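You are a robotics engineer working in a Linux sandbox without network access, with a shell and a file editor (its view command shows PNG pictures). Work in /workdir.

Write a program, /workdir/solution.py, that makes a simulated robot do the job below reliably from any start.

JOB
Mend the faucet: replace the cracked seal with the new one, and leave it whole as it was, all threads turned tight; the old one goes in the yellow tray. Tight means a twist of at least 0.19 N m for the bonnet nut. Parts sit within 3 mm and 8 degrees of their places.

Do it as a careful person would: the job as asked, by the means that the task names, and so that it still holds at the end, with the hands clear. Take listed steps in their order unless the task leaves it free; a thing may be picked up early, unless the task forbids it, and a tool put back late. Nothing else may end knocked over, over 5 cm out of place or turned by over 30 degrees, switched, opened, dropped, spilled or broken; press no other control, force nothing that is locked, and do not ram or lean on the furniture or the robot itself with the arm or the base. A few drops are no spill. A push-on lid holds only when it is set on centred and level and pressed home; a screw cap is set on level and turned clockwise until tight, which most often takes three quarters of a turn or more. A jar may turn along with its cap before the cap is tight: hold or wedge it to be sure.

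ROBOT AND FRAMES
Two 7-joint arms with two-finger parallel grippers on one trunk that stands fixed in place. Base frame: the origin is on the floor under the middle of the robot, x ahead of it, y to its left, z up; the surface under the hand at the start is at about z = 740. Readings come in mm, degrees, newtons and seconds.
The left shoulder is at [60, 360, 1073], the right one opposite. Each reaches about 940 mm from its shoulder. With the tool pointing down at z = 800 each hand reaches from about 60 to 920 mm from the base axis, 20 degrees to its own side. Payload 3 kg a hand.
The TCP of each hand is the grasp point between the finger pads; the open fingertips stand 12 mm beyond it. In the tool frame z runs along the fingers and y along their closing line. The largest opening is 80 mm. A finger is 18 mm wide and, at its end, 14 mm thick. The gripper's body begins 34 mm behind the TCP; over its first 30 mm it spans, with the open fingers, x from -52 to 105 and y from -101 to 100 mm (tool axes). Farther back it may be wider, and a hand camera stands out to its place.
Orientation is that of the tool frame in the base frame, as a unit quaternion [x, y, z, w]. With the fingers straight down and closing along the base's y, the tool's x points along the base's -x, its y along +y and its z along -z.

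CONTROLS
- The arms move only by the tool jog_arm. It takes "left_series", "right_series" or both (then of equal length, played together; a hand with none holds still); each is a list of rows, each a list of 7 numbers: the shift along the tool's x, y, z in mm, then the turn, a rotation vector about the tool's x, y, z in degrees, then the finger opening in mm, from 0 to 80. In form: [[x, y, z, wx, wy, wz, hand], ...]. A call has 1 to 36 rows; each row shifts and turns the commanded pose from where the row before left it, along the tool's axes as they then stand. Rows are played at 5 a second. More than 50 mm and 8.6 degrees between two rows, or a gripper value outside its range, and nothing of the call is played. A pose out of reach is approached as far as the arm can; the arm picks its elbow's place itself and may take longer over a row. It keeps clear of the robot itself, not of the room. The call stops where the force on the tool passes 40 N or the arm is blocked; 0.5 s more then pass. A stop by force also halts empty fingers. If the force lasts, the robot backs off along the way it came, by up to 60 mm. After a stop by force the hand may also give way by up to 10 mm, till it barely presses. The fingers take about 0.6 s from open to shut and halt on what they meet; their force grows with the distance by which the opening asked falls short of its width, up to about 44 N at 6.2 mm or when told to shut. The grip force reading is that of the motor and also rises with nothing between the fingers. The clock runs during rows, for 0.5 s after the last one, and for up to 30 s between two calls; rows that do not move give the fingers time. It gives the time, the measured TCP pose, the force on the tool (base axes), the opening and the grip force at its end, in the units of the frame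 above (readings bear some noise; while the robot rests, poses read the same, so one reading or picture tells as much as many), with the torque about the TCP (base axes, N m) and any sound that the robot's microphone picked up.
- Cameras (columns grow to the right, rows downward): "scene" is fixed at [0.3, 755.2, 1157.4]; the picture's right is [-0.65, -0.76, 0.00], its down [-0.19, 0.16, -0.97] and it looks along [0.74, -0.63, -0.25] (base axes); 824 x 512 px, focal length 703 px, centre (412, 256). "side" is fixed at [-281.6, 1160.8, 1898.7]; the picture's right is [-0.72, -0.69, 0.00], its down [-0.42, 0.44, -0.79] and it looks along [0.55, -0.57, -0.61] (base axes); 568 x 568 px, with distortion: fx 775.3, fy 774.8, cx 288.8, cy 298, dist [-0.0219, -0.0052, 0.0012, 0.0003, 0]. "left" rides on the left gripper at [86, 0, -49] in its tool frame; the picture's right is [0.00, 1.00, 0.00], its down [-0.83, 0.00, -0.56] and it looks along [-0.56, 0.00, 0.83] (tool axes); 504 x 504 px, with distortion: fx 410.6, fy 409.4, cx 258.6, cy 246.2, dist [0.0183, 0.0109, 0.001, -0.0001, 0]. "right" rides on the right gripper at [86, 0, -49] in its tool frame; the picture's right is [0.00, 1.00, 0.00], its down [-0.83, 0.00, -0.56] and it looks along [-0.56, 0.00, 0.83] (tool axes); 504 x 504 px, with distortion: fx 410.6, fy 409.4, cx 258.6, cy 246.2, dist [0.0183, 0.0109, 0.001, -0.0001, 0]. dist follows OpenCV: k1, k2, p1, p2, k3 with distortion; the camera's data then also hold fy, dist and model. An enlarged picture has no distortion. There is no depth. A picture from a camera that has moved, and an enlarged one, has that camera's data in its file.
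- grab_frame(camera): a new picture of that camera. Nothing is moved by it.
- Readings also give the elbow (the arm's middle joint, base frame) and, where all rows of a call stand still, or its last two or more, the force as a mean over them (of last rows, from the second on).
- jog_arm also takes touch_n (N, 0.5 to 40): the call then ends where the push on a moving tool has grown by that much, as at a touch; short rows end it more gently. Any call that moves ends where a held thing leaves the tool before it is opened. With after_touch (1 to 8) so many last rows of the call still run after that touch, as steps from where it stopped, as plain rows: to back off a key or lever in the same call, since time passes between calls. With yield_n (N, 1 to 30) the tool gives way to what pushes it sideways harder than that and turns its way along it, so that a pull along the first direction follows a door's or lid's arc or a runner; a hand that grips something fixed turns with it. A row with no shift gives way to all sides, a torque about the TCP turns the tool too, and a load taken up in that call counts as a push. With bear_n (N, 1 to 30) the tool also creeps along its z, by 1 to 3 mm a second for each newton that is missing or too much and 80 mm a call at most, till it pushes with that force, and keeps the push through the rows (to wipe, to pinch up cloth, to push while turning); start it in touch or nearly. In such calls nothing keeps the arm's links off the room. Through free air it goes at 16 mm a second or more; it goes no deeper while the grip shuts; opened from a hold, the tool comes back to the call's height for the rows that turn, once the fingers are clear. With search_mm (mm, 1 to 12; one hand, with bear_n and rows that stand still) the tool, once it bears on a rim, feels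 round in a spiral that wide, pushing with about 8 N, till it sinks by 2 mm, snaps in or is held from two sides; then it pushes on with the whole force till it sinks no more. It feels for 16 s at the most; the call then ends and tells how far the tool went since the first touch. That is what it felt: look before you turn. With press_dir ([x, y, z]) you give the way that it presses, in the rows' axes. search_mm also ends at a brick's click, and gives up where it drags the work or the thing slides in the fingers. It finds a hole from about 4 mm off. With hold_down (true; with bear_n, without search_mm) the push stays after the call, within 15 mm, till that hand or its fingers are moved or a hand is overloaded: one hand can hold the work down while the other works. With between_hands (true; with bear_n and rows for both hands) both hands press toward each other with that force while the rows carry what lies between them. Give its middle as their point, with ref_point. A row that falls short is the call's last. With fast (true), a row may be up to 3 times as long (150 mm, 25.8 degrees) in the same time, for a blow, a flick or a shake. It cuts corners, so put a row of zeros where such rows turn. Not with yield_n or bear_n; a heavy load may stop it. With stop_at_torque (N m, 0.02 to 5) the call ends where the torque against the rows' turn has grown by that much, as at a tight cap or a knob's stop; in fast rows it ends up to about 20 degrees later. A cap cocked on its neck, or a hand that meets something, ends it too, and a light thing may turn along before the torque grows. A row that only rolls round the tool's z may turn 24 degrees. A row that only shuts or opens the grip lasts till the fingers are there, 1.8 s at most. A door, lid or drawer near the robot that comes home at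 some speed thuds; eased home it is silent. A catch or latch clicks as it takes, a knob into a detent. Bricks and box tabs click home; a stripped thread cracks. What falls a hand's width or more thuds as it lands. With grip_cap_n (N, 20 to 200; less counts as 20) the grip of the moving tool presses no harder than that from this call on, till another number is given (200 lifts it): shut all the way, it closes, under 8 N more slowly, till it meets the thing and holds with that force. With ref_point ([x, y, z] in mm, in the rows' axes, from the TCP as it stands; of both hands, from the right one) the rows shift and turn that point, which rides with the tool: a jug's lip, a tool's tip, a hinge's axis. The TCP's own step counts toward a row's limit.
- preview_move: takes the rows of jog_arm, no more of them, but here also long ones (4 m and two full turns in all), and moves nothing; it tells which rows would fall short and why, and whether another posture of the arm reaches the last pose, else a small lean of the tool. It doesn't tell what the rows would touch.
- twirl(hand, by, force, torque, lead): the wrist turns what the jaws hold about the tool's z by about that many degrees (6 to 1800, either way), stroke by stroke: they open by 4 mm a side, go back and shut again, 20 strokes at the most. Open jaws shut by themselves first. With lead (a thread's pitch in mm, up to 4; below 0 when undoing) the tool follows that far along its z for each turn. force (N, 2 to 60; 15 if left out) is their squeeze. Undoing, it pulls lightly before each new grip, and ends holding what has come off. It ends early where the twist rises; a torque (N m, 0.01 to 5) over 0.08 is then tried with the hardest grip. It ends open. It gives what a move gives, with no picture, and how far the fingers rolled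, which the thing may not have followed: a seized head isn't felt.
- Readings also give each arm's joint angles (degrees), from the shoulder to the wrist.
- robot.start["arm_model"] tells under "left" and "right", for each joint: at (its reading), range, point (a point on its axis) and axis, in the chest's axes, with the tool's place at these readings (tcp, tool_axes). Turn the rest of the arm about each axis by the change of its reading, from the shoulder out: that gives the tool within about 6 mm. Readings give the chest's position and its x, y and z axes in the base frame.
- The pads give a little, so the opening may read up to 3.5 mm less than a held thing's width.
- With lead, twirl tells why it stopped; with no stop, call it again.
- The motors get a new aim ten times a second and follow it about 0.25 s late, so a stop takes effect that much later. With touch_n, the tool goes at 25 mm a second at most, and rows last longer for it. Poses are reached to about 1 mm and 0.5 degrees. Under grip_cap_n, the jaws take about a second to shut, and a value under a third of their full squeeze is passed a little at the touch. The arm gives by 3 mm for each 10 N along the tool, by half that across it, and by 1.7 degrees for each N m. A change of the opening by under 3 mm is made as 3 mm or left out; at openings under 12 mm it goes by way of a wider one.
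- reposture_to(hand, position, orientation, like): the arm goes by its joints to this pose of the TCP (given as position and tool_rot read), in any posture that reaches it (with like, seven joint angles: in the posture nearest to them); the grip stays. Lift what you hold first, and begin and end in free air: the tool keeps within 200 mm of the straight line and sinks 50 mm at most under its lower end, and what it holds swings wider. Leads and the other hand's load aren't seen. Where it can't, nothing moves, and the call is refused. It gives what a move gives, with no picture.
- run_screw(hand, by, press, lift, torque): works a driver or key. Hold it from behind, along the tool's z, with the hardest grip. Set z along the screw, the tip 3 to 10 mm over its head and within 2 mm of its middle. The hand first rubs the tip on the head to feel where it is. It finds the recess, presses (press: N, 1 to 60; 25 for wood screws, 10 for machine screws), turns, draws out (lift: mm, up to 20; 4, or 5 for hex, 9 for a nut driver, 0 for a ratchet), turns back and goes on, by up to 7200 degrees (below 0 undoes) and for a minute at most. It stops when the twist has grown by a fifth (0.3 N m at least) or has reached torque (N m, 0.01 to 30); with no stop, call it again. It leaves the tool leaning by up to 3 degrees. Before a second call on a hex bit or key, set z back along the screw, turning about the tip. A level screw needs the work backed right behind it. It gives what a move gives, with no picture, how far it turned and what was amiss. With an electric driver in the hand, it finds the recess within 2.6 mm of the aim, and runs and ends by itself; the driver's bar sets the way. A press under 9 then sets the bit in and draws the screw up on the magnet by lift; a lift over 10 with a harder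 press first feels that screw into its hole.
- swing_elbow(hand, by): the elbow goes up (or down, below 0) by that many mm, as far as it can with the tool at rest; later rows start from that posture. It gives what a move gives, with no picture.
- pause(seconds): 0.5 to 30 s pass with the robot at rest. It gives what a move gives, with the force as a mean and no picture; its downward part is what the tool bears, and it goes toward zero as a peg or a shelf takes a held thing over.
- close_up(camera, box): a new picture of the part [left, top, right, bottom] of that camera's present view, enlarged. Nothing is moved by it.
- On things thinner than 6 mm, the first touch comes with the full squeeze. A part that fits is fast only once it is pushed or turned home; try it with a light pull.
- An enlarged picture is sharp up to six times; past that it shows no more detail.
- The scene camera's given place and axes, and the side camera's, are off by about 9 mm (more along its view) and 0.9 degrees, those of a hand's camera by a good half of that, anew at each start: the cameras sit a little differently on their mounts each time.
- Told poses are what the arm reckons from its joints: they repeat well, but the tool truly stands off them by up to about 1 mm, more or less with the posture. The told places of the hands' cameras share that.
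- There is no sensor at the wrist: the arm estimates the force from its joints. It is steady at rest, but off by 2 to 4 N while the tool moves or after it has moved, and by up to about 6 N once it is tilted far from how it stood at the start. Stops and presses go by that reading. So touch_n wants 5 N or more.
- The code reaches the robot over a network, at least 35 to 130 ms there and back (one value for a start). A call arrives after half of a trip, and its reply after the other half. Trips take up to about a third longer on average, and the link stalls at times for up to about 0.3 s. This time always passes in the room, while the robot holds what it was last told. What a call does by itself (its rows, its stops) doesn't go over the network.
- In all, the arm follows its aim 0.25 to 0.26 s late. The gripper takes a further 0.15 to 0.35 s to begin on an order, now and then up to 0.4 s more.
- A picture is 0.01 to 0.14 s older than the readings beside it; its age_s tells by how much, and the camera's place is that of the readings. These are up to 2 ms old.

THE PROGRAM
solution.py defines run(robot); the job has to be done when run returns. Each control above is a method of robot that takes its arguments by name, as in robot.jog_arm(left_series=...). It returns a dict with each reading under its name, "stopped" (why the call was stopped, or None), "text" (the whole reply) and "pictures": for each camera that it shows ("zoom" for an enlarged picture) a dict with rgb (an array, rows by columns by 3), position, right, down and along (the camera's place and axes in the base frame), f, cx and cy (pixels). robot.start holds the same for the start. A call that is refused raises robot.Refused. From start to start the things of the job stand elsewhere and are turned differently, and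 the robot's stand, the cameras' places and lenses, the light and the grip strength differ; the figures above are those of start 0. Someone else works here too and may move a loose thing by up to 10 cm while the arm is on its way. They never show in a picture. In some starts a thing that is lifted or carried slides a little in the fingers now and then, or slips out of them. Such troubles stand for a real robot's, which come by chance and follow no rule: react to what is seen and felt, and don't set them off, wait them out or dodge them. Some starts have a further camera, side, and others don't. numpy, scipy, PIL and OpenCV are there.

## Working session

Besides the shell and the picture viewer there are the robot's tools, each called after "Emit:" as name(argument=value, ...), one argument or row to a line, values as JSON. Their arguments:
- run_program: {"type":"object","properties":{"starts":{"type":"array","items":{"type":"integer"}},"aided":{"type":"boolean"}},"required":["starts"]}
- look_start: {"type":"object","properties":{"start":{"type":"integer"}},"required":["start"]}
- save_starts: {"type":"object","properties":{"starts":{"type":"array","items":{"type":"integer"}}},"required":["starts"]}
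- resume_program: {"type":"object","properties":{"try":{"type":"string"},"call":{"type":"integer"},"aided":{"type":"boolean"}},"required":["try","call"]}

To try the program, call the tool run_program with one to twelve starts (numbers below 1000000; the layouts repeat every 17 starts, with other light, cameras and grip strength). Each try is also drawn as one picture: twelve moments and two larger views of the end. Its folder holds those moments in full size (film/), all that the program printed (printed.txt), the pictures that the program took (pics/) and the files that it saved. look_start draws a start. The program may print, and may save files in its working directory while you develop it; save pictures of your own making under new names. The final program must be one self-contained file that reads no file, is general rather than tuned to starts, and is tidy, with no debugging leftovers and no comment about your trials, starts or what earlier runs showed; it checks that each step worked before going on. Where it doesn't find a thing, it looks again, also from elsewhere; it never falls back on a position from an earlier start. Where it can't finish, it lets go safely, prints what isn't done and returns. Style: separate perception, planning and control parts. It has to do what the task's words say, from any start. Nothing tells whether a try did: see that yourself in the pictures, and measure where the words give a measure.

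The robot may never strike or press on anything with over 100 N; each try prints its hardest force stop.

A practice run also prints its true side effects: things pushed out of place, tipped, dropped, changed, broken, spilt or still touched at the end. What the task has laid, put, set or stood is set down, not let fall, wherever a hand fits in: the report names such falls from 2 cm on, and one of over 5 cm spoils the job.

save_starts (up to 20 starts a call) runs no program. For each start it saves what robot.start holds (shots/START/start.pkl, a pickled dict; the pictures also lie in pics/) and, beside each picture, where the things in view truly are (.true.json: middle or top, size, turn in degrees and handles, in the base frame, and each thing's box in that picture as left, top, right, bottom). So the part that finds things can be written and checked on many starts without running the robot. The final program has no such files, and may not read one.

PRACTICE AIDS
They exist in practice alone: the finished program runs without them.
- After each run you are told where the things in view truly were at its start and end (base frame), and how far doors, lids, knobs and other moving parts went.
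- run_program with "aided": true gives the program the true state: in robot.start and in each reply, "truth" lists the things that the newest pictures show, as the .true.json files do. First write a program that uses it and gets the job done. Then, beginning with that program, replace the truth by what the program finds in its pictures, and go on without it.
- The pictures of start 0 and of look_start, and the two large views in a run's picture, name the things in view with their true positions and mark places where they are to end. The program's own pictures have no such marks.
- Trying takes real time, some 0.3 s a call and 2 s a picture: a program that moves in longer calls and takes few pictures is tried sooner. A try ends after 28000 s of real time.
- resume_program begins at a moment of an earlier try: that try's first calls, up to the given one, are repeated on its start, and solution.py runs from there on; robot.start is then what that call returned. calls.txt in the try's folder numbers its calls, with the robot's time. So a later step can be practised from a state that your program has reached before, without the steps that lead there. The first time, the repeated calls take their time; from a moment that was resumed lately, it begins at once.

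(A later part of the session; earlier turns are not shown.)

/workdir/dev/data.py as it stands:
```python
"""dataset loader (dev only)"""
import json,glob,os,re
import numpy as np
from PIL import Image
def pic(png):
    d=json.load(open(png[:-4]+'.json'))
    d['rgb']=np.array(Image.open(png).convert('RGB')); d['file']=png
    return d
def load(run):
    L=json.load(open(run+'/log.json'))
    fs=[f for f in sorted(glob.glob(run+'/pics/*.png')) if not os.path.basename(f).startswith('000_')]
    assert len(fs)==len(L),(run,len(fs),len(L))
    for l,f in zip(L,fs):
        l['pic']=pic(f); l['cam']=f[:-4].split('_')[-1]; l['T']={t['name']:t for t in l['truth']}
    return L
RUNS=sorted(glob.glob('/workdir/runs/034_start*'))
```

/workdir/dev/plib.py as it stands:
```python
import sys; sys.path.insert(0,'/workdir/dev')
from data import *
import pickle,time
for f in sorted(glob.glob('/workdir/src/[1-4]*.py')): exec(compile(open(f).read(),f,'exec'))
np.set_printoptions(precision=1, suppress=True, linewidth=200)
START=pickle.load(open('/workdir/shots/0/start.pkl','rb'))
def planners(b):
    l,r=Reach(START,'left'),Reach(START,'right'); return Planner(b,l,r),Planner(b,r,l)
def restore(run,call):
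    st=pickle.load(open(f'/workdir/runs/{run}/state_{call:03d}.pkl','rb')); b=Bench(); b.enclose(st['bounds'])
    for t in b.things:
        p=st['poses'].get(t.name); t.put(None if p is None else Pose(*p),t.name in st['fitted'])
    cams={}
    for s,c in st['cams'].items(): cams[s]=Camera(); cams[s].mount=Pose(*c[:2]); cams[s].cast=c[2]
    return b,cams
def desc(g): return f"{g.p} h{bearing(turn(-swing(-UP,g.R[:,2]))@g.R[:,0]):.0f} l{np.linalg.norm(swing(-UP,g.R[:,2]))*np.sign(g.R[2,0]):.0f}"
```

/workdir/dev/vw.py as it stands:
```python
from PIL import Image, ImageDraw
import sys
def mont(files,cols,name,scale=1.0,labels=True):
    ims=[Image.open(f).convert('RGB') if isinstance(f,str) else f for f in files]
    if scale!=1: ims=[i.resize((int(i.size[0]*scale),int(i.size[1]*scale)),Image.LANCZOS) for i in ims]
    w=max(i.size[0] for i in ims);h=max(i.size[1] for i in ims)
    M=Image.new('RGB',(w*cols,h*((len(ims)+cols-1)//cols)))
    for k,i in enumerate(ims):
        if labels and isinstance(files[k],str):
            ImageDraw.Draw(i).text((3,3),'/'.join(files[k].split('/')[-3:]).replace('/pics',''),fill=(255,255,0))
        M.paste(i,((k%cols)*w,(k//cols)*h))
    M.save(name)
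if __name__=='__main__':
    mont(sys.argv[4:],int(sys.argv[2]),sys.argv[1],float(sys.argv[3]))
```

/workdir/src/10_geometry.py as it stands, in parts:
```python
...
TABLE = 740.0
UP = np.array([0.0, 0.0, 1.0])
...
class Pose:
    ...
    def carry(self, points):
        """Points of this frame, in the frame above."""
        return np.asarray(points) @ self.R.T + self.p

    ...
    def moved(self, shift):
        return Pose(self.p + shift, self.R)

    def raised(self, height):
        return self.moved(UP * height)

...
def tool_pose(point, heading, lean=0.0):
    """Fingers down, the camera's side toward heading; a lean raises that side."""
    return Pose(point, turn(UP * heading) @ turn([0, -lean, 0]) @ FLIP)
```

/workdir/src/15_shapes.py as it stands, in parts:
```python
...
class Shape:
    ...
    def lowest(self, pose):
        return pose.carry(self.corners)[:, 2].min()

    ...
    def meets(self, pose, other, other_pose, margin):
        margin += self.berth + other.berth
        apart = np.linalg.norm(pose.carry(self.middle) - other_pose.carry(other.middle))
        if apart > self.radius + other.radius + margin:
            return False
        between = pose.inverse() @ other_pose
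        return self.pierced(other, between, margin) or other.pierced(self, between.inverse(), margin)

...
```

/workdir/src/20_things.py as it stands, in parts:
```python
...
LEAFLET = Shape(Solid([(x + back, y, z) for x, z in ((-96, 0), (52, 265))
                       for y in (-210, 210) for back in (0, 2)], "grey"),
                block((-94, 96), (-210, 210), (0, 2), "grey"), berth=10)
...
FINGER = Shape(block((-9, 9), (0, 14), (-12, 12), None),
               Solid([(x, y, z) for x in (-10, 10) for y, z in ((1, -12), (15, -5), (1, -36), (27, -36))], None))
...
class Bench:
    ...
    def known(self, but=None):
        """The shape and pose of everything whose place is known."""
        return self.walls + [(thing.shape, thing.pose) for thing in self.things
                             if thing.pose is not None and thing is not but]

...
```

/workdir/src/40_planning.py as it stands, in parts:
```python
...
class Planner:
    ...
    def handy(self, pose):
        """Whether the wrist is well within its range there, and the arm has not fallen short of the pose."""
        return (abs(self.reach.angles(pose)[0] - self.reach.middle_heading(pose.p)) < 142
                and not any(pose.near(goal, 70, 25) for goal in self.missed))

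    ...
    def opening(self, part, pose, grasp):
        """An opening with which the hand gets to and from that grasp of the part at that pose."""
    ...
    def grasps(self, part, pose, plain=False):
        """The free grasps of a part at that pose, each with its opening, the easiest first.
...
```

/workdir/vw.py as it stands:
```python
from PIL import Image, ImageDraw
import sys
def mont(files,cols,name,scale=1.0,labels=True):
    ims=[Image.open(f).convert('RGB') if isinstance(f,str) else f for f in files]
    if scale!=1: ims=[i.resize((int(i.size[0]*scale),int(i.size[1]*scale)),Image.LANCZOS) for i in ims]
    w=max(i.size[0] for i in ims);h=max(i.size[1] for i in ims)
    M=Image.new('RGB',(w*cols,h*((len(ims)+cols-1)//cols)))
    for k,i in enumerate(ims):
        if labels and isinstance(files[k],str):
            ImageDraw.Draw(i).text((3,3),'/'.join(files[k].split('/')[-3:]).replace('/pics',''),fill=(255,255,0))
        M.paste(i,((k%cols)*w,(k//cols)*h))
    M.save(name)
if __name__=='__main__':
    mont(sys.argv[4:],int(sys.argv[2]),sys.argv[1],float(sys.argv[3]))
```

```bash
cd /workdir/dev && cat > t_p.py <<'EOF'
from plib import *
b,_=restore('041_start1',119); L,R=planners(b)
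for t in b.things:
    if t.pose is not None: print(t.name,t.pose.p,round(t.pose.heading))
print(b.bounds)
def why(P,pose,gap,but):
    limbs=P.reach.limbs(pose,gap)
    if limbs is None: return 'reach'
    names=['f','f','hand','wrist','fore']
    for n,(s,p) in zip(names,limbs):
        for t in b.things:
            if t.pose is not None and t is not but and s.meets(p,t.shape,t.pose,1.5): return n+':'+t.name[:4]
        for o in b.walls:
            if s.meets(p,*o,1.5): return n+':wall'
        for o in P.other_arm:
            if s.meets(p,*o,1.5): return n+':arm'
    return 'ok' if P.handy(pose) else 'wrist'
part=b.new_seal
for u in (87,130,160,190):
  p=part.pose.moved((u-87,0,0))
  for P in (L,R):
    print('u',u)
    for lean in (0,20,35,-20):
      out=[]
      for h in range(0,360,30):
        g=tool_pose(p.carry(UP*13.5),h,lean); g=g.raised(max(TABLE + 1.4 - FINGER.lowest(g), 0))
        out.append(why(P,g,45,part))
      print(lean,' '.join('%-10s'%o for o in out))
EOF
python3 t_p.py; ls ../runs/041_start1 ../runs/041_start1/film | head -40
```

```text
faucet [669.8  18.3 740. ] 90
tray [ 600.1 -275.1  740.8] 130
leaflet [910.5 285.  739.8] 176
cracked seal [ 581.4 -251.6  744.5] -18
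new seal [758.3  19.1 741. ] 62
cartridge [419.9 180.2 739.8] 91
nut [ 480.  -120.6  739.9] -139
sleeve [540.6 239.9 739.7] 91
handle [509.8  24.5 739.8] 90
[[ 300. -630.]
 [1050.  660.]]
u 87
0 f:fauc     f:fauc     f:fauc     f:fauc     f:fauc     f:fauc     f:fauc     f:fauc     f:fauc     f:fauc     f:fauc     f:fauc    
20 f:fauc     f:fauc     f:fauc     reach      reach      reach      reach      reach      f:fauc     f:fauc     f:fauc     f:fauc    
35 f:fauc     f:fauc     f:fauc     reach      reach      reach      reach      reach      reach      f:fauc     f:fauc     f:fauc    
-20 reach      reach      f:fauc     f:fauc     f:fauc     f:fauc     f:fauc     f:fauc     f:fauc     reach      reach      reach     
u 87
0 reach      reach      reach      reach      reach      reach      reach      reach      reach      reach      reach      reach     
20 f:fauc     f:fauc     f:fauc     f:fauc     reach      reach      reach      reach      reach      reach      reach      f:fauc    
35 f:fauc     f:fauc     f:fauc     f:fauc     reach      reach      reach      reach      reach      reach      reach      f:fauc    
-20 reach      reach      reach      reach      reach      f:fauc     f:fauc     f:fauc     f:fauc     f:fauc     reach      reach     
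u 130
0 reach      reach      reach      reach      reach      reach      reach      reach      reach      reach      reach      reach     
20 f:fauc     f:fauc     reach      reach      reach      reach      reach      reach      reach      hand:fauc  f:fauc     f:fauc    
35 f:fauc     f:fauc     reach      reach      reach      reach      reach      reach      reach      hand:fauc  f:fauc     f:fauc    
-20 reach      reach      reach      hand:fauc  f:fauc     f:fauc     f:fauc     f:fauc     reach      reach      reach      reach     
u 130
0 reach      reach      reach      reach      reach      reach      reach      reach      reach      reach      reach      reach     
20 f:fauc     f:fauc     f:fauc     reach      reach      reach      reach      reach      reach      reach      reach      reach     
35 f:fauc     f:fauc     f:fauc     reach      reach      reach      reach      reach      reach      reach      reach      f:fauc    
-20 reach      reach      reach      reach      reach      reach      f:fauc     f:fauc     f:fauc     reach      reach      reach     
u 160
0 reach      reach      reach      reach      reach      reach      reach      reach      reach      reach      reach      reach     
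20 wrist:fauc reach      reach      reach      reach      reach      reach      reach      reach      reach      reach      f:fauc    
35 wrist:fauc reach      reach      reach      reach      reach      reach      reach      reach      reach      f:fauc     f:fauc    
-20 reach      reach      reach      reach      reach      f:fauc     hand:fauc  reach      reach      reach      reach      reach     
u 160
0 reach      reach      reach      reach      reach      reach      reach      reach      reach      reach      reach      reach     
20 reach      reach      reach      reach      reach      reach      reach      reach      reach      reach      reach      reach     
35 wrist:fauc f:fauc     f:fauc     reach      reach      reach      reach      reach      reach      reach      reach      reach     
-20 reach      reach      reach      reach      reach      reach      reach      reach      reach      reach      reach      reach     
u 190
0 reach      reach      reach      reach      reach      reach      reach      reach      reach      reach      reach      reach     
20 reach      reach      reach      reach      reach      reach      reach      reach      reach      reach      reach      reach     
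35 wrist:fauc reach      reach      reach      reach      reach      reach      reach      reach      reach      reach      wrist:fauc
-20 reach      reach      reach      reach      reach      reach      reach      reach      reach      reach      reach      reach     
u 190
0 reach      reach      reach      reach      reach      reach      reach      reach      reach      reach      reach      reach     
20 reach      reach      reach      reach      reach      reach      reach      reach      reach      reach      reach      reach     
35 reach      reach      reach      reach      reach      reach      reach      reach      reach      reach      reach      reach     
-20 reach      reach      reach      reach      reach      reach      reach      reach      reach      reach      reach      reach     
../runs/041_start1:
calls.txt
film
film.png
log.json
pics
printed.txt
solution.py
state_025.pkl
state_041.pkl
state_056.pkl
state_086.pkl
state_100.pkl
state_119.pkl

../runs/041_start1/film:
00_0s.png
01_23s.png
02_35s.png
03_98s.png
04_110s.png
05_124s.png
06_137s.png
07_156s.png
08_237s.png
09_354s.png
10_396s.png
11_424s.png
```

```bash
cd /workdir && ls runs/042_start1/pics runs/041_start1/pics | tail -60; cat runs/042_start1/printed.txt | cut -c1-200 | head -40; cat dev/x_hose.py
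```

```text
029_right.json
029_right.png
031_right.json
031_right.png
035_left.json
035_left.png
042_left.json
042_left.png
046_left.json
046_left.png
052_left.json
052_left.png
054_left.json
054_left.png
061_left.json
061_left.png
065_left.json
065_left.png
070_left.json
070_left.png
073_left.json
073_left.png
085_left.json
085_left.png
087_left.json
087_left.png
089_left.json
089_left.png
096_left.json
096_left.png
099_left.json
099_left.png
105_left.json
105_left.png
107_left.json
107_left.png
112_left.json
112_left.png
115_left.json
115_left.png
120_left.json
120_left.png
122_left.json
122_left.png
128_left.json
128_left.png
131_left.json
131_left.png
133_left.json
133_left.png
138_left.json
138_left.png
141_left.json
141_left.png

runs/042_start1/pics:
142_left.json
142_left.png
148_left.json
148_left.png
STEP put_on new seal c0 t396 cpu2
  4 feel l (-1.6 -0.0 39.4)>(-0.4 -0.0 10.3) h0 l15 w0.0 touch
time_s: 421.9
left_position: [789.4, 46.4, 765.8]
left_tool_rot: [0.992, -0.001, 0.127, -0.002]
left_ft_force: [-0.1, -0.2, -0.9]
left_torque: [0.12, -0.14, 0.11]
left_finger_gap: 0.0
left_grip_force: 33.4
left_joint angles: [18.8, 63.8, 7.3, 67.8, -20.3, 36.5, -143.7]
left_elbow: [358.9, 247.1, 1139.1]
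right_position: [480.3, -330.4, 1247.9]
right_tool_rot: [0.0, 0.992, 0.0, -0.123]
right_ft_force: [0.9, -1.5, 0.1]
right_torque: [0.15, 0.0, 0.09]
right_finger_gap: 79.9
right_grip_force: 0.1
right_joint angles: [-11.4, -15.1, 12.7, 106.4, 3.4, 102.4, 0.7]
right_elbow: [58.8, -341.0, 1399.2]
left joints allow a turn about the tool's z of: [70.0, -290.0]
chest position: [0.0, 0.0, 1072.8]
chest axes: [[1.0, 0.0, 0.0], [0.0, 1.0, 0.0], [0.0, 0.0, 1.0]]
stopped in row 24 (left hand): the force on the tool changed by as much as was asked; the commanded pose now lies on the row's line, as far along as the tool got
Stopped: probe over. Not done: put on the new seal, put on the cartridge, put on the ring, put on the nut, put on the sleeve, put on the handle, see that the cracked seal is still in the tray.
END calls 7 t430 cpu9 elbow-341.0
                                                                                                                                                                                                        

def probe(job):
    b=job.bench; arm=job.left; F=b.faucet.pose
    goal=tool_pose(F.carry((28,-120,15.5)),0,15)
    job.go(arm,goal.raised(40),0); arm.grip(0)
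    arm.feel(goal,6,step=1.5); print(S.last['text']); arm.look()
    arm.move(goal.raised(40))
    raise Trouble('probe over')
HOOK['put_on new seal']=probe
```

View /workdir/runs/042_start1/film.png

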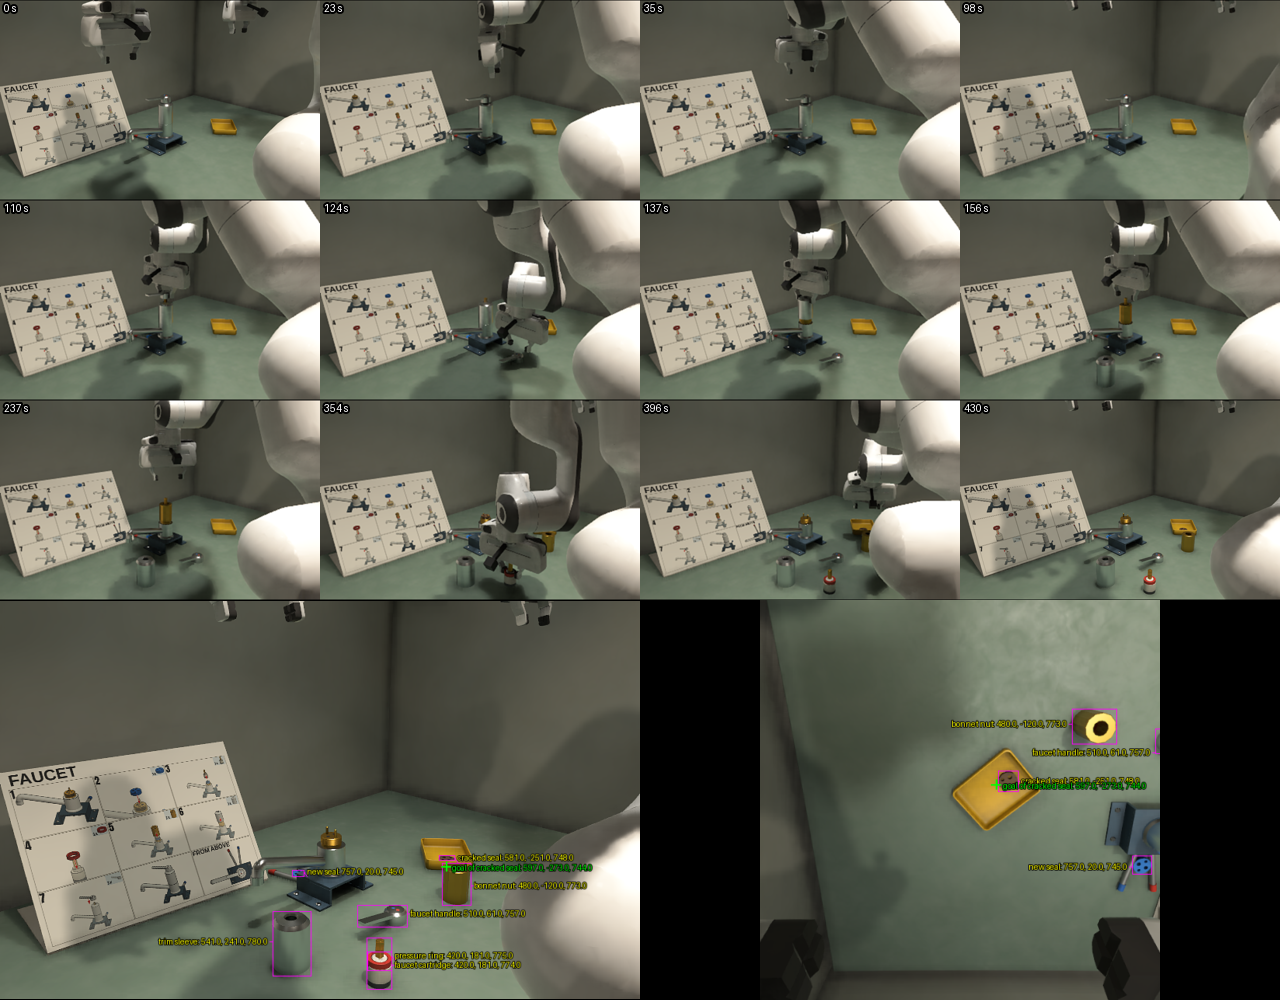

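```bash
cd /workdir && python3 vw.py v/a.png 3 1.2 runs/041_start1/pics/13[138]_left.png runs/041_start1/pics/141_left.png runs/042_start1/pics/14[28]_left.png; grep -v '^\s*$' runs/041_start1/printed.txt | cut -c1-160 | tail -32; cat shots/1/pics/*left.true.json | python3 -c "
import json,sys
d=json.load(sys.stdin)
for t in d if isinstance(d,list) else d.get('things',d): print(t)"
```

```text
  86 trk nut s0.73 (480.0 -120.6 739.9) h-139 t0.1 E(-0.1 -0.5 -0.6)
STEP take_off cartridge c86 t333 cpu88
  88 stk cartridge s0.72 (670.3 19.3 864.6) h95 t1.4 E(-0.5 -1.1 0.1) off(-0.2 -0.3 -0.4)
  90 feel l (-1.0 -0.3 36.3)>(-0.2 -0.6 0.1) h95 l0 w57.4
  92 feel l (-0.2 -0.6 -15.6)>(-0.5 -0.5 0.3) h95 l0 w33.7
  93 held cartridge s0.81 (669.4 19.6 881.2) h92 t0.6 E(0.0 -0.6 0.7) mv(-0.6 0.2 0.4)
  95 held cartridge s0.79 (419.7 179.4 765.2) h91 t0.2 E(-0.3 -0.7 0.7) mv(-0.1 -0.2 0.4)
  97 feel l (-0.3 -0.1 15.1)>(0.2 0.2 5.7) h95 l0 w33.7 touch
  100 trk cartridge s0.47 (419.9 180.2 739.8) h91 t0.2 E(-0.1 -0.9 0.3)
STEP discard cracked seal c100 t361 cpu92
  102 stk cracked seal s0.84 (669.8 19.3 855.8) h90 t0.6 E(-0.2 -0.7 0.4) off(-0.2 0.2 -0.2)
  104 feel l (-0.7 -0.5 35.1)>(0.0 -0.2 0.1) h90 l0 w56.6
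  106 feel l (0.0 -0.2 -15.9)>(-0.1 0.3 0.5) h90 l0 w33.7
  107 held cracked seal s0.79 (669.7 18.8 872.3) h89 t0.1 E(-0.3 -1.1 -0.1) mv(0.0 -1.0 0.0)
  110 trk tray s0.31 (598.8 -275.9 740.6) h130 t0.2 E(-0.2 0.1 0.1)
  112 held cracked seal s0.72 (582.4 -255.8 773.8) h-18 t14.5 E(-0.8 -0.6 -0.8) mv(0.6 -0.7 -0.2)
  114 feel l (0.9 0.6 15.6)>(0.7 -0.7 2.8) h-10 l15 w33.3
  117 trk cracked seal s0.68 (581.3 -252.0 744.7) h-18 t0.0 E(0.4 -1.0 1.3)
  119 trk tray s0.33 (600.1 -275.1 740.8) h130 t0.2 E(3.1 -2.2 0.3)
  119 trk cracked seal s0.61 (581.4 -251.6 744.5) h-18 t0.1 E(0.5 -0.6 1.1)
STEP put_on new seal c119 t396 cpu99
Trying again: neither hand can get hold of the new seal
Trying again: neither hand can get hold of the new seal
Trying again: neither hand can get hold of the new seal
Trying again: neither hand can get hold of the new seal
Trying again: neither hand can get hold of the new seal
Trying again: neither hand can get hold of the new seal
Trying again: neither hand can get hold of the new seal
Trying again: neither hand can get hold of the new seal
Trying again: neither hand can get hold of the new seal
Stopped: neither hand can get hold of the new seal. Not done: put on the new seal, put on the cartridge, put on the ring, put on the nut, put on the sleeve, put
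END calls 120 t424 cpu120 elbow-359.1
{'name': 'new seal', 'centre': [757.0, 20.0, 745.0], 'size': [34.0, 34.0, 9.0], 'yaw': 62.0, 'tilt': 0, 'foot_top_z': [741.0, 750.0], 'box': [26, 209, 57, 237]}
{'name': 'faucet handle', 'centre': [670.0, 57.0, 936.0], 'size': [112.0, 40.0, 35.0], 'yaw': -90.0, 'tilt': 4, 'foot_top_z': [914.0, 958.0], 'box': [-1, 255, 21, 278]}
{'name': 'trim sleeve', 'centre': [670.0, 20.0, 879.0], 'size': [56.0, 56.0, 81.0], 'yaw': -90.0, 'tilt': 0, 'foot_top_z': [838.0, 919.0], 'box': [-1, 193, 1, 212]}
{'name': 'scrap', 'top': [599.0, -276.0, 744.0], 'size': [124.0, 94.0], 'yaw': 130.0}
{'name': 'yellow tray', 'centre': [599.0, -276.0, 752.0], 'size': [130.0, 100.0, 25.0], 'yaw': 130.0, 'tilt': 0, 'foot_top_z': [740.0, 765.0]}
{'name': 'faucet leaflet', 'centre': [906.0, 277.0, 873.0], 'size': [420.0, 193.0, 265.0], 'yaw': -95.0, 'tilt': 0, 'foot_top_z': [740.0, 1005.0], 'box': [41, 247, 458, 508]}
```

View /workdir/v/a.png

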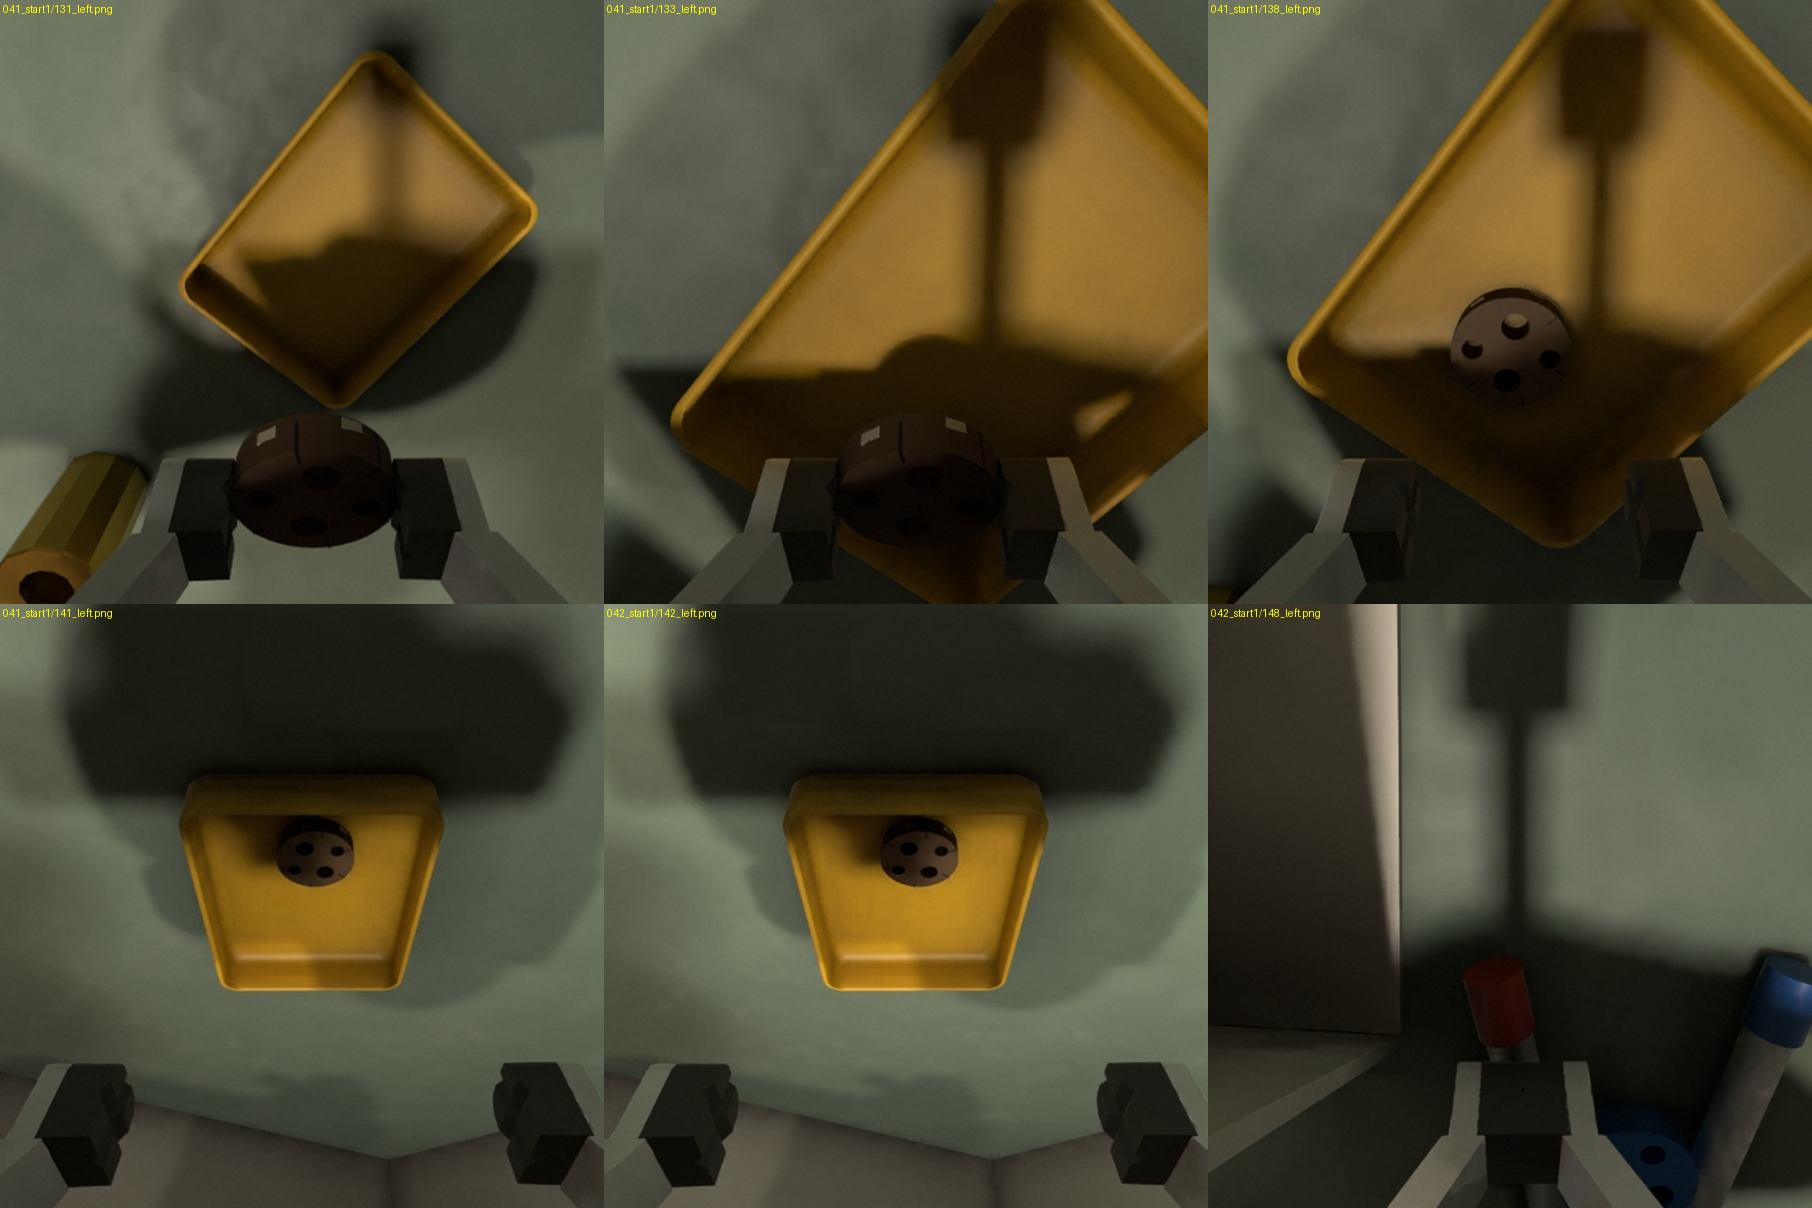

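```bash
cd /workdir/dev && cat > t_p2.py <<'EOF'
from plib import *
import plib
b,_=restore('041_start1',119); L,R=planners(b)
part=b.new_seal
t0=time.time()
for y in range(40,-100,-15):
    out=[]
    for u in range(130,230,10):
        p=part.pose.moved((u-87,y,0))
        if any(part.shape.meets(p,*o,-1) for o in b.known(but=part)): out.append('#'); continue
        s=''
        for n,P in zip('LR',(L,R)):
            g=next(P.grasps(part,p),None)
            if g: s+=n+desc(g[0]).split(']')[1].replace(' ','')
        out.append(s or '.')
    print('%4d'%y,' '.join('%-12s'%o for o in out))
print(time.time()-t0)
EOF
python3 t_p2.py
```

```text
  40 #            #            #            #            #            #            #            #            #            #           
  25 #            #            #            #            .            .            .            .            .            .           
  10 #            #            .            Lh135l-20    .            .            .            .            .            .           
  -5 .            .            .            .            .            .            .            .            .            .           
 -20 #            #            #            .            .            .            .            .            .            .           
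 -35 #            #            #            Rh-135l-20   .            .            .            .            .            .           
 -50 #            #            #            .            Rh-150l-20   .            .            .            .            .           
 -65 Rh-105l-20   Rh-105l-20   Rh-15l35     Rh0l35       Rh-150l-20   .            .            .            .            .           
 -80 Rh15l20      Rh0l20       Rh15l35      Rh15l20      Rh0l35       Rh-150l-20   .            .            .            .           
 -95 Rh105l20     Rh15l20      Rh15l20      Rh15l20      Rh15l20      Rh15l20      Rh15l20      Rh0l45       .            .           
9.164044618606567
```

```bash
cd /workdir/dev && cat > t_p3.py <<'EOF'
from plib import *
b,_=restore('041_start1',119); L,R=planners(b)
def why(P,pose,gap,but):
    limbs=P.reach.limbs(pose,gap)
    if limbs is None: return '.'
    if not P.handy(pose): return ','
    for n,(s,p) in zip('ffhwa',limbs):
        for t in b.things:
            if t.pose is not None and t is not but and s.meets(p,t.shape,t.pose,1.5): return n if t is b.faucet else 'l'
    return 'O' if P.opening(but,pp,pose) else 'o'
part=b.new_seal
for P,n in zip((L,R),'LR'):
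  print(n)
  for lean in (-40,-35,-30,-25,-20,-15,15,20,25,30,35,40,45,50):
    row=[]
    for u in (140,155,170,185):
      pp=part.pose.moved((u-87,0,0)); out=''
      for h in range(-90,270,10):
        g=tool_pose(pp.carry(UP*13.5),h,lean); g=g.raised(max(TABLE + 1.4 - FINGER.lowest(g), 0))
        out+=why(P,g,45,part)
      row.append(out)
    print('%3d'%lean,' | '.join(row))
print(b.leaflet.pose.carry(LEAFLET.corners))
EOF
python3 t_p3.py
```

```text
L
-40 .................................... | .................................... | .................................... | ....................................
-35 .................................... | .................................... | .................................... | ....................................
-30 .................................... | .................................... | .................................... | ....................................
-25 ...................hfffffffffff..... | ....................fffffffhff...... | ......................fffhhh........ | ....................................
-20 ...................hfffffffffff..... | .....................ffffffhf....... | .................................... | ....................................
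-15 .....................fffffffff...... | .................................... | .................................... | ....................................
 15 ...,,,ffffff........................ | .................................... | .................................... | ....................................
 20 .,,,,,fffffff....................... | ...,,,fffwf......................... | .................................... | ....................................
 25 .,,,,,fffffff....................... | ..,,,,fffwff........................ | ....,,fwww.......................... | ....................................
 30 .,,,,,fffffff....................... | ..,,,,fffwff........................ | ...,,,fwwww......................... | .....,www...........................
 35 .,,,,,ffffffff...................... | .,,,,,fffwfff....................... | ...,,,fwwwww........................ | ....,,wwww..........................
 40 ,,,,,,ffffffff...................... | .,,,,,fffffff....................... | ..,,,,fwwwww........................ | ...,,,wwwww.........................
 45 ,,,,,,ffffffff...................... | .,,,,,fffffff....................... | ..,,,,fwhhhw........................ | ...,,,wwwhw.........................
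 50 ,,,,,,f..fffff...................... | .,,,,,f..ffff....................... | ..,,,,ff..hf........................ | ...,,,hh...h........................
R
-40 .................................... | .................................... | .................................... | ....................................
-35 .................................... | .................................... | .................................... | ....................................
-30 .................................... | .................................... | .................................... | ....................................
-25 ..........................fffffffff. | ............................fffff... | .................................... | ....................................
-20 ...........................fffffff.. | .................................... | .................................... | ....................................
-15 .................................... | .................................... | .................................... | ....................................
 15 .................................... | .................................... | .................................... | ....................................
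 20 .........ffff,,,.................... | .................................... | .................................... | ....................................
 25 ........fffff,,,,................... | ..........fff,,..................... | .................................... | ....................................
 30 .......ffffff,,,,................... | ........fwfff,,,.................... | ...........wf....................... | ....................................
 35 .......ffffff,,,,,.................. | ........fwfff,,,,................... | .........wwwf,,..................... | ....................................
 40 ......fffffff,,,,,.................. | .......ffffff,,,,................... | .........wwwf,,,.................... | ....................................
 45 ......fffffff,,,,,.................. | .......ffffff,,,,................... | ........hhhwf,,,.................... | ..........www,......................
 50 ......ffff..f,,,,,.................. | .......ff...f,,,,................... | ........h...f,,,.................... | ...........hh,......................
[[1019.8  488.4  745. ]
 [1017.8  488.5  745. ]
 [ 992.9   69.3  735. ]
 [ 990.9   69.5  735. ]
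 [ 871.3  491.6 1009.7]
 [ 869.3  491.7 1009.7]
 [ 844.4   72.6  999.7]
 [ 842.4   72.7  999.7]
 [1017.8  488.5  745. ]
 [1017.8  488.4  747. ]
 [ 990.9   69.5  735. ]
 [ 990.9   69.4  737. ]
 [ 828.2  500.7  744.7]
 [ 828.2  500.6  746.7]
 [ 801.3   81.7  734.7]
 [ 801.3   81.6  736.7]]
```

```bash
cd /workdir && python3 - <<'EOF'
import json,glob,numpy as np
for s in range(17):
    T={}
    for f in glob.glob(f'shots/{s}/pics/*.true.json'):
        d=json.load(open(f))
        for t in d if isinstance(d,list) else d.get('things',d): T[t['name']]=t
    l=T.get('faucet leaflet'); F=T['trim sleeve']['centre']
    print(s,F[:2],l and (l['centre'],l['yaw'],l['size'],'az',round(np.degrees(np.arctan2(l['centre'][1],l['centre'][0])))),'tray',T['yellow tray']['centre'][:2],T['yellow tray']['yaw'])
EOF
grep -v '^\s*$' runs/041_start1/printed.txt | cut -c1-160 | head -30;  grep -h leaflet runs/0{37,38,39,40,41}*/printed.txt | cut -c1-160
```

```text
STEP survey  c0 t0 cpu1
  8 id faucet s0.34 (670.2 20.3 738.8) h91 t0.2 5s
  8 id leaflet s0.27 (904.6 275.3 739.8) h176 t0.7 6s
STEP calibrate left c8 t9 cpu14
  18 cal n7 (-1.0 -3.6 -7.9) (-0.5 0.2 0.2) F(670.0 19.5 740.0) 90.0 s0.65
STEP calibrate right c18 t35 cpu26
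  25 cal n4 (3.2 -1.5 3.6) (0.4 -0.1 0.3) F(671.0 19.1 740.0) 90.0 s0.65
STEP spot leaflet c25 t64 cpu32
  25 id leaflet s0.26 (910.5 285.0 739.8) h176 t1.4 E(4.1 4.9 -0.7) 6s
STEP spot tray c25 t64 cpu38
  25 id tray s0.51 (599.8 -276.6 739.9) h129 t0.1 E(0.8 -0.6 -0.6) 6s
STEP spot new seal c25 t64 cpu44
  25 id new seal s0.43 (758.3 19.1 741.0) h62 t0.0 E(1.3 -0.9 0.6) 30s
STEP take_off handle c25 t64 cpu74
  28 stk handle s0.85 (669.8 19.2 920.6) h90 t3.6 E(-0.2 -0.7 0.3) off(-0.1 0.2 0.2)
  30 feel l (-0.7 -0.2 34.6)>(-0.0 0.4 -0.2) h90 l0 w61.0
  32 feel l (-0.3 0.1 -15.5)>(-0.2 -0.2 -0.1) h90 l0 w39.2
  33 held handle s0.84 (669.6 18.5 936.2) h90 t4.6 E(-0.1 -1.1 -0.8) mv(0.0 -0.0 -0.5)
  36 held handle s0.85 (510.3 24.1 764.1) h90 t0.2 E(-0.5 -0.8 -0.9) mv(-0.1 0.3 -0.2)
  38 feel l (0.2 -0.0 15.7)>(-0.0 0.1 4.0) h90 l4 w39.2 touch
  41 trk handle s0.54 (509.8 24.5 739.8) h90 t0.2 E(0.1 -0.5 0.8)
STEP take_off sleeve c41 t124 cpu78
  43 stk sleeve s0.84 (669.8 19.5 837.8) h89 t0.1 E(-0.2 -0.4 -1.1) off(0.0 0.2 -0.2)
  45 feel l (0.7 -0.0 35.3)>(0.8 0.2 0.0) h90 l0 w78.4
   47 heard: pop
  47 feel l (0.2 0.6 -16.0)>(1.3 -0.2 3.1) h90 l0 w55.1
  48 held sleeve s0.76 (671.2 18.6 857.2) h90 t0.3 E(0.2 -0.5 -0.6) mv(0.8 0.0 0.3)
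  51 held sleeve s0.74 (540.3 240.0 764.3) h90 t0.3 E(-0.5 -1.0 -0.6) mv(-0.1 -0.3 0.3)
  53 feel l (0.1 -0.4 15.1)>(1.0 -0.7 5.1) h90 l1 w55.1 touch
  56 trk sleeve s0.52 (540.6 239.9 739.7) h91 t0.0 E(-0.4 -1.1 -0.1)
  8 identify leaflet s0.00 none 0s
  10 identify leaflet s0.00 none 0s
  12 identify leaflet s0.00 none 0s
  14 identify leaflet s0.00 none 0s
  16 identify leaflet s0.48 at[784.6 411.1 739.6] h6.3 t0.4 ERR[-2.2 -2.  -0.9] yaw-90 tilt0 8s
  33 identify leaflet s0.00 none 0s
  35 identify leaflet s0.00 none 1s
  37 identify leaflet s0.00 none 1s
  39 identify leaflet s0.00 none 1s
  41 identify leaflet s0.00 none 1s
  44 identify leaflet s0.00 none 1s
  46 identify leaflet s0.00 none 1s
  48 identify leaflet s0.00 none 1s
  50 identify leaflet s0.25 at[811.9 417.2 742.2] h169.9 t0.1 ERR[25.6  4.1  1.7] yaw74 tilt0 16s
  53 identify leaflet s0.25 at[811.9 417.2 742.2] h169.9 t0.1 17s
  55 identify leaflet s0.45 at[786.4 413.9 742.2] h-173.9 t0.1 18s
  8 identify leaflet s0.39 at[908.8 416.4 740.3] h164.4 t0.3 4s
  25 identify leaflet s0.38 at[914.9 421.  740.3] h164.3 t0.6 4s
  8 identify leaflet s0.47 at[815.7 473.6 740.2] h-166.3 t0.5 4s
  25 identify leaflet s0.47 at[817.3 472.7 740.1] h-165.2 t0.4 4s
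  8 identify leaflet s0.54 at[904.8 281.4 739.9] h176.8 t1.3 5s
  25 identify leaflet s0.53 at[910.4 283.  740. ] h176.5 t1.5 ERR[ 3.8  2.6 -0.6] yaw91 tilt0 5s
  8 identify leaflet s0.54 at[904.7 281.3 739.9] h176.6 t1.2 7s
  25 identify leaflet s0.52 at[910.6 284.5 740. ] h176.2 t1.3 ERR[ 4.4  4.4 -0.6] yaw91 tilt0 6s
  8 id leaflet s0.27 (904.6 275.3 739.8) h176 t0.7 6s
STEP spot leaflet c25 t64 cpu32
  25 id leaflet s0.26 (910.5 285.0 739.8) h176 t1.4 E(4.1 4.9 -0.7) 6s
  8 id leaflet s0.34 (815.1 473.5 740.2) h-166 t0.5 4s
STEP spot leaflet c25 t63 cpu32
  25 id leaflet s0.33 (816.9 472.4 740.1) h-165 t0.5 5sTraceback (most recent call last):
  File "<stdin>", line 8, in <module>
KeyError: 'yellow tray'
```

```bash
cd /workdir && python3 - <<'EOF'
import json,glob,numpy as np
for s in range(17):
    T={}
    for f in glob.glob(f'shots/{s}/pics/*.true.json'):
        d=json.load(open(f))
        for t in d if isinstance(d,list) else d.get('things',d): T[t['name']]=t
    l=T.get('faucet leaflet'); F=T['trim sleeve']['centre']; tr=T.get('yellow tray',{})
    print(s,F[:2],l and (l['centre'],l['yaw'],l['size'],'az',round(np.degrees(np.arctan2(l['centre'][1],l['centre'][0])))),'tray',tr.get('centre'),tr.get('yaw'))
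EOF
cat dev/t_leaf2.py dev/data.py; python3 vw.py v/a.png 3 0.8 shots/{0,1,2,3,4,5}/pics/000_scene.png
```

```text
0 [670.0, 70.0] None tray None None
1 [670.0, 20.0] ([906.0, 277.0, 873.0], -95.0, [420.0, 193.0, 265.0], 'az', 17) tray [599.0, -276.0, 752.0] 130.0
2 [720.0, 120.0] None tray [757.0, -102.0, 752.0] -171.0
3 [670.0, 70.0] None tray None None
4 [670.0, 20.0] ([756.0, 363.0, 873.0], -92.0, [420.0, 193.0, 265.0], 'az', 26) tray [704.0, -174.0, 752.0] -71.0
5 [670.0, 70.0] ([819.0, 461.0, 873.0], -89.0, [420.0, 193.0, 265.0], 'az', 29) tray None None
6 [720.0, 120.0] None tray None None
7 [670.0, -30.0] None tray None None
8 [720.0, 70.0] None tray None None
9 [670.0, 20.0] ([807.0, 397.0, 873.0], -99.0, [420.0, 193.0, 265.0], 'az', 26) tray None None
10 [670.0, 70.0] None tray None None
11 [720.0, 120.0] None tray None None
12 [720.0, 20.0] None tray [642.0, -156.0, 752.0] 174.0
13 [670.0, 70.0] ([769.0, 422.0, 873.0], -77.0, [420.0, 193.0, 265.0], 'az', 29) tray None None
14 [670.0, 120.0] ([810.0, 527.0, 873.0], -81.0, [420.0, 193.0, 265.0], 'az', 33) tray None None
15 [670.0, 120.0] None tray None None
16 [670.0, 70.0] None tray [714.0, -170.0, 752.0] -57.0
from lib import *
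M=pickle.load(open('/workdir/dev/mounts36.pkl','rb'))
D=[]
for r in sorted(glob.glob('/workdir/runs/036_*'))[:7]:
    B=Bench(); L=load(r); T={}
    for l in L: T.update(l['T'])
    C=dict(left=Camera(),right=Camera())
    for c in C: x=M[r][c]; C[c].mount=Pose(x[:3],turn(x[3:]))
    vs=[View(l['pic'],C[l['cam']],fingers(tool(l),l['gap'])) for l in L]
    f=upright([*T['trim sleeve']['centre'][:2],740.],90)
    O=[(BODY,f),(SLEEVE,f@B.sleeve.seat),(HANDLE,f@B.handle.seat)]
    D.append(([v for v,l in zip(vs,L) if l['cam']=='left'],O,upright([*T['faucet leaflet']['centre'][:2],740],T['faucet leaflet']['yaw']+90),upright([*T['scrap']['top'][:2],740],T['scrap']['yaw'])))
def leaf(xt,zt=265): return Shape(Solid([(x+b,y,z) for x,z in((-96,0),(xt,zt)) for y in(-210,210) for b in(0,2)],'grey'),block((-94,96),(-210,210),(0,2),'grey'))

for xt in (50,55,60,65,70):
    print(xt,np.round([fit_outline(vs,leaf(xt),p,(2,2,.01,.01,.01,1),O,(3,2,1))[1] for vs,O,p,t in D],2))
def tray(a,b,h,w,fl,flare,c=5):
    def wall(a,b,ang):
        return Solid(upright((0,0,0),ang).carry([(a-f-k,s*(b-f-c),z) for z,f in((0,flare),(h,0)) for k in(0,w) for s in(1,-1)]),'brass')
    return Shape(block((-a+w+flare,a-w-flare),(-b+w+flare,b-w-flare),(0,fl),'brass'),wall(a,b,0),wall(a,b,180),wall(b,a,90),wall(b,a,270))
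x=[65,50,22,3,4,4]
def sc(x): return np.mean([fit_outline(vs[1:],tray(*x),t,(2,2,.01,.01,.01,1),O,(2,1))[1] for vs,O,p,t in D[:5]])
b=sc(x)
for it in range(2):
  for i in range(6):
    for d in (1,-1):
        while True:
            y=list(x); y[i]+=d
            if y[i]<1: break
            c=sc(y)
            if c>b: x,b=y,c
            else: break
  print(x,b,flush=True)
"""dataset loader (dev only)"""
import json,glob,os,re
import numpy as np
from PIL import Image
def pic(png):
    d=json.load(open(png[:-4]+'.json'))
    d['rgb']=np.array(Image.open(png).convert('RGB')); d['file']=png
    return d
def load(run):
    L=json.load(open(run+'/log.json'))
    fs=[f for f in sorted(glob.glob(run+'/pics/*.png')) if not os.path.basename(f).startswith('000_')]
    assert len(fs)==len(L),(run,len(fs),len(L))
    for l,f in zip(L,fs):
        l['pic']=pic(f); l['cam']=f[:-4].split('_')[-1]; l['T']={t['name']:t for t in l['truth']}
    return L
RUNS=sorted(glob.glob('/workdir/runs/034_start*'))
```

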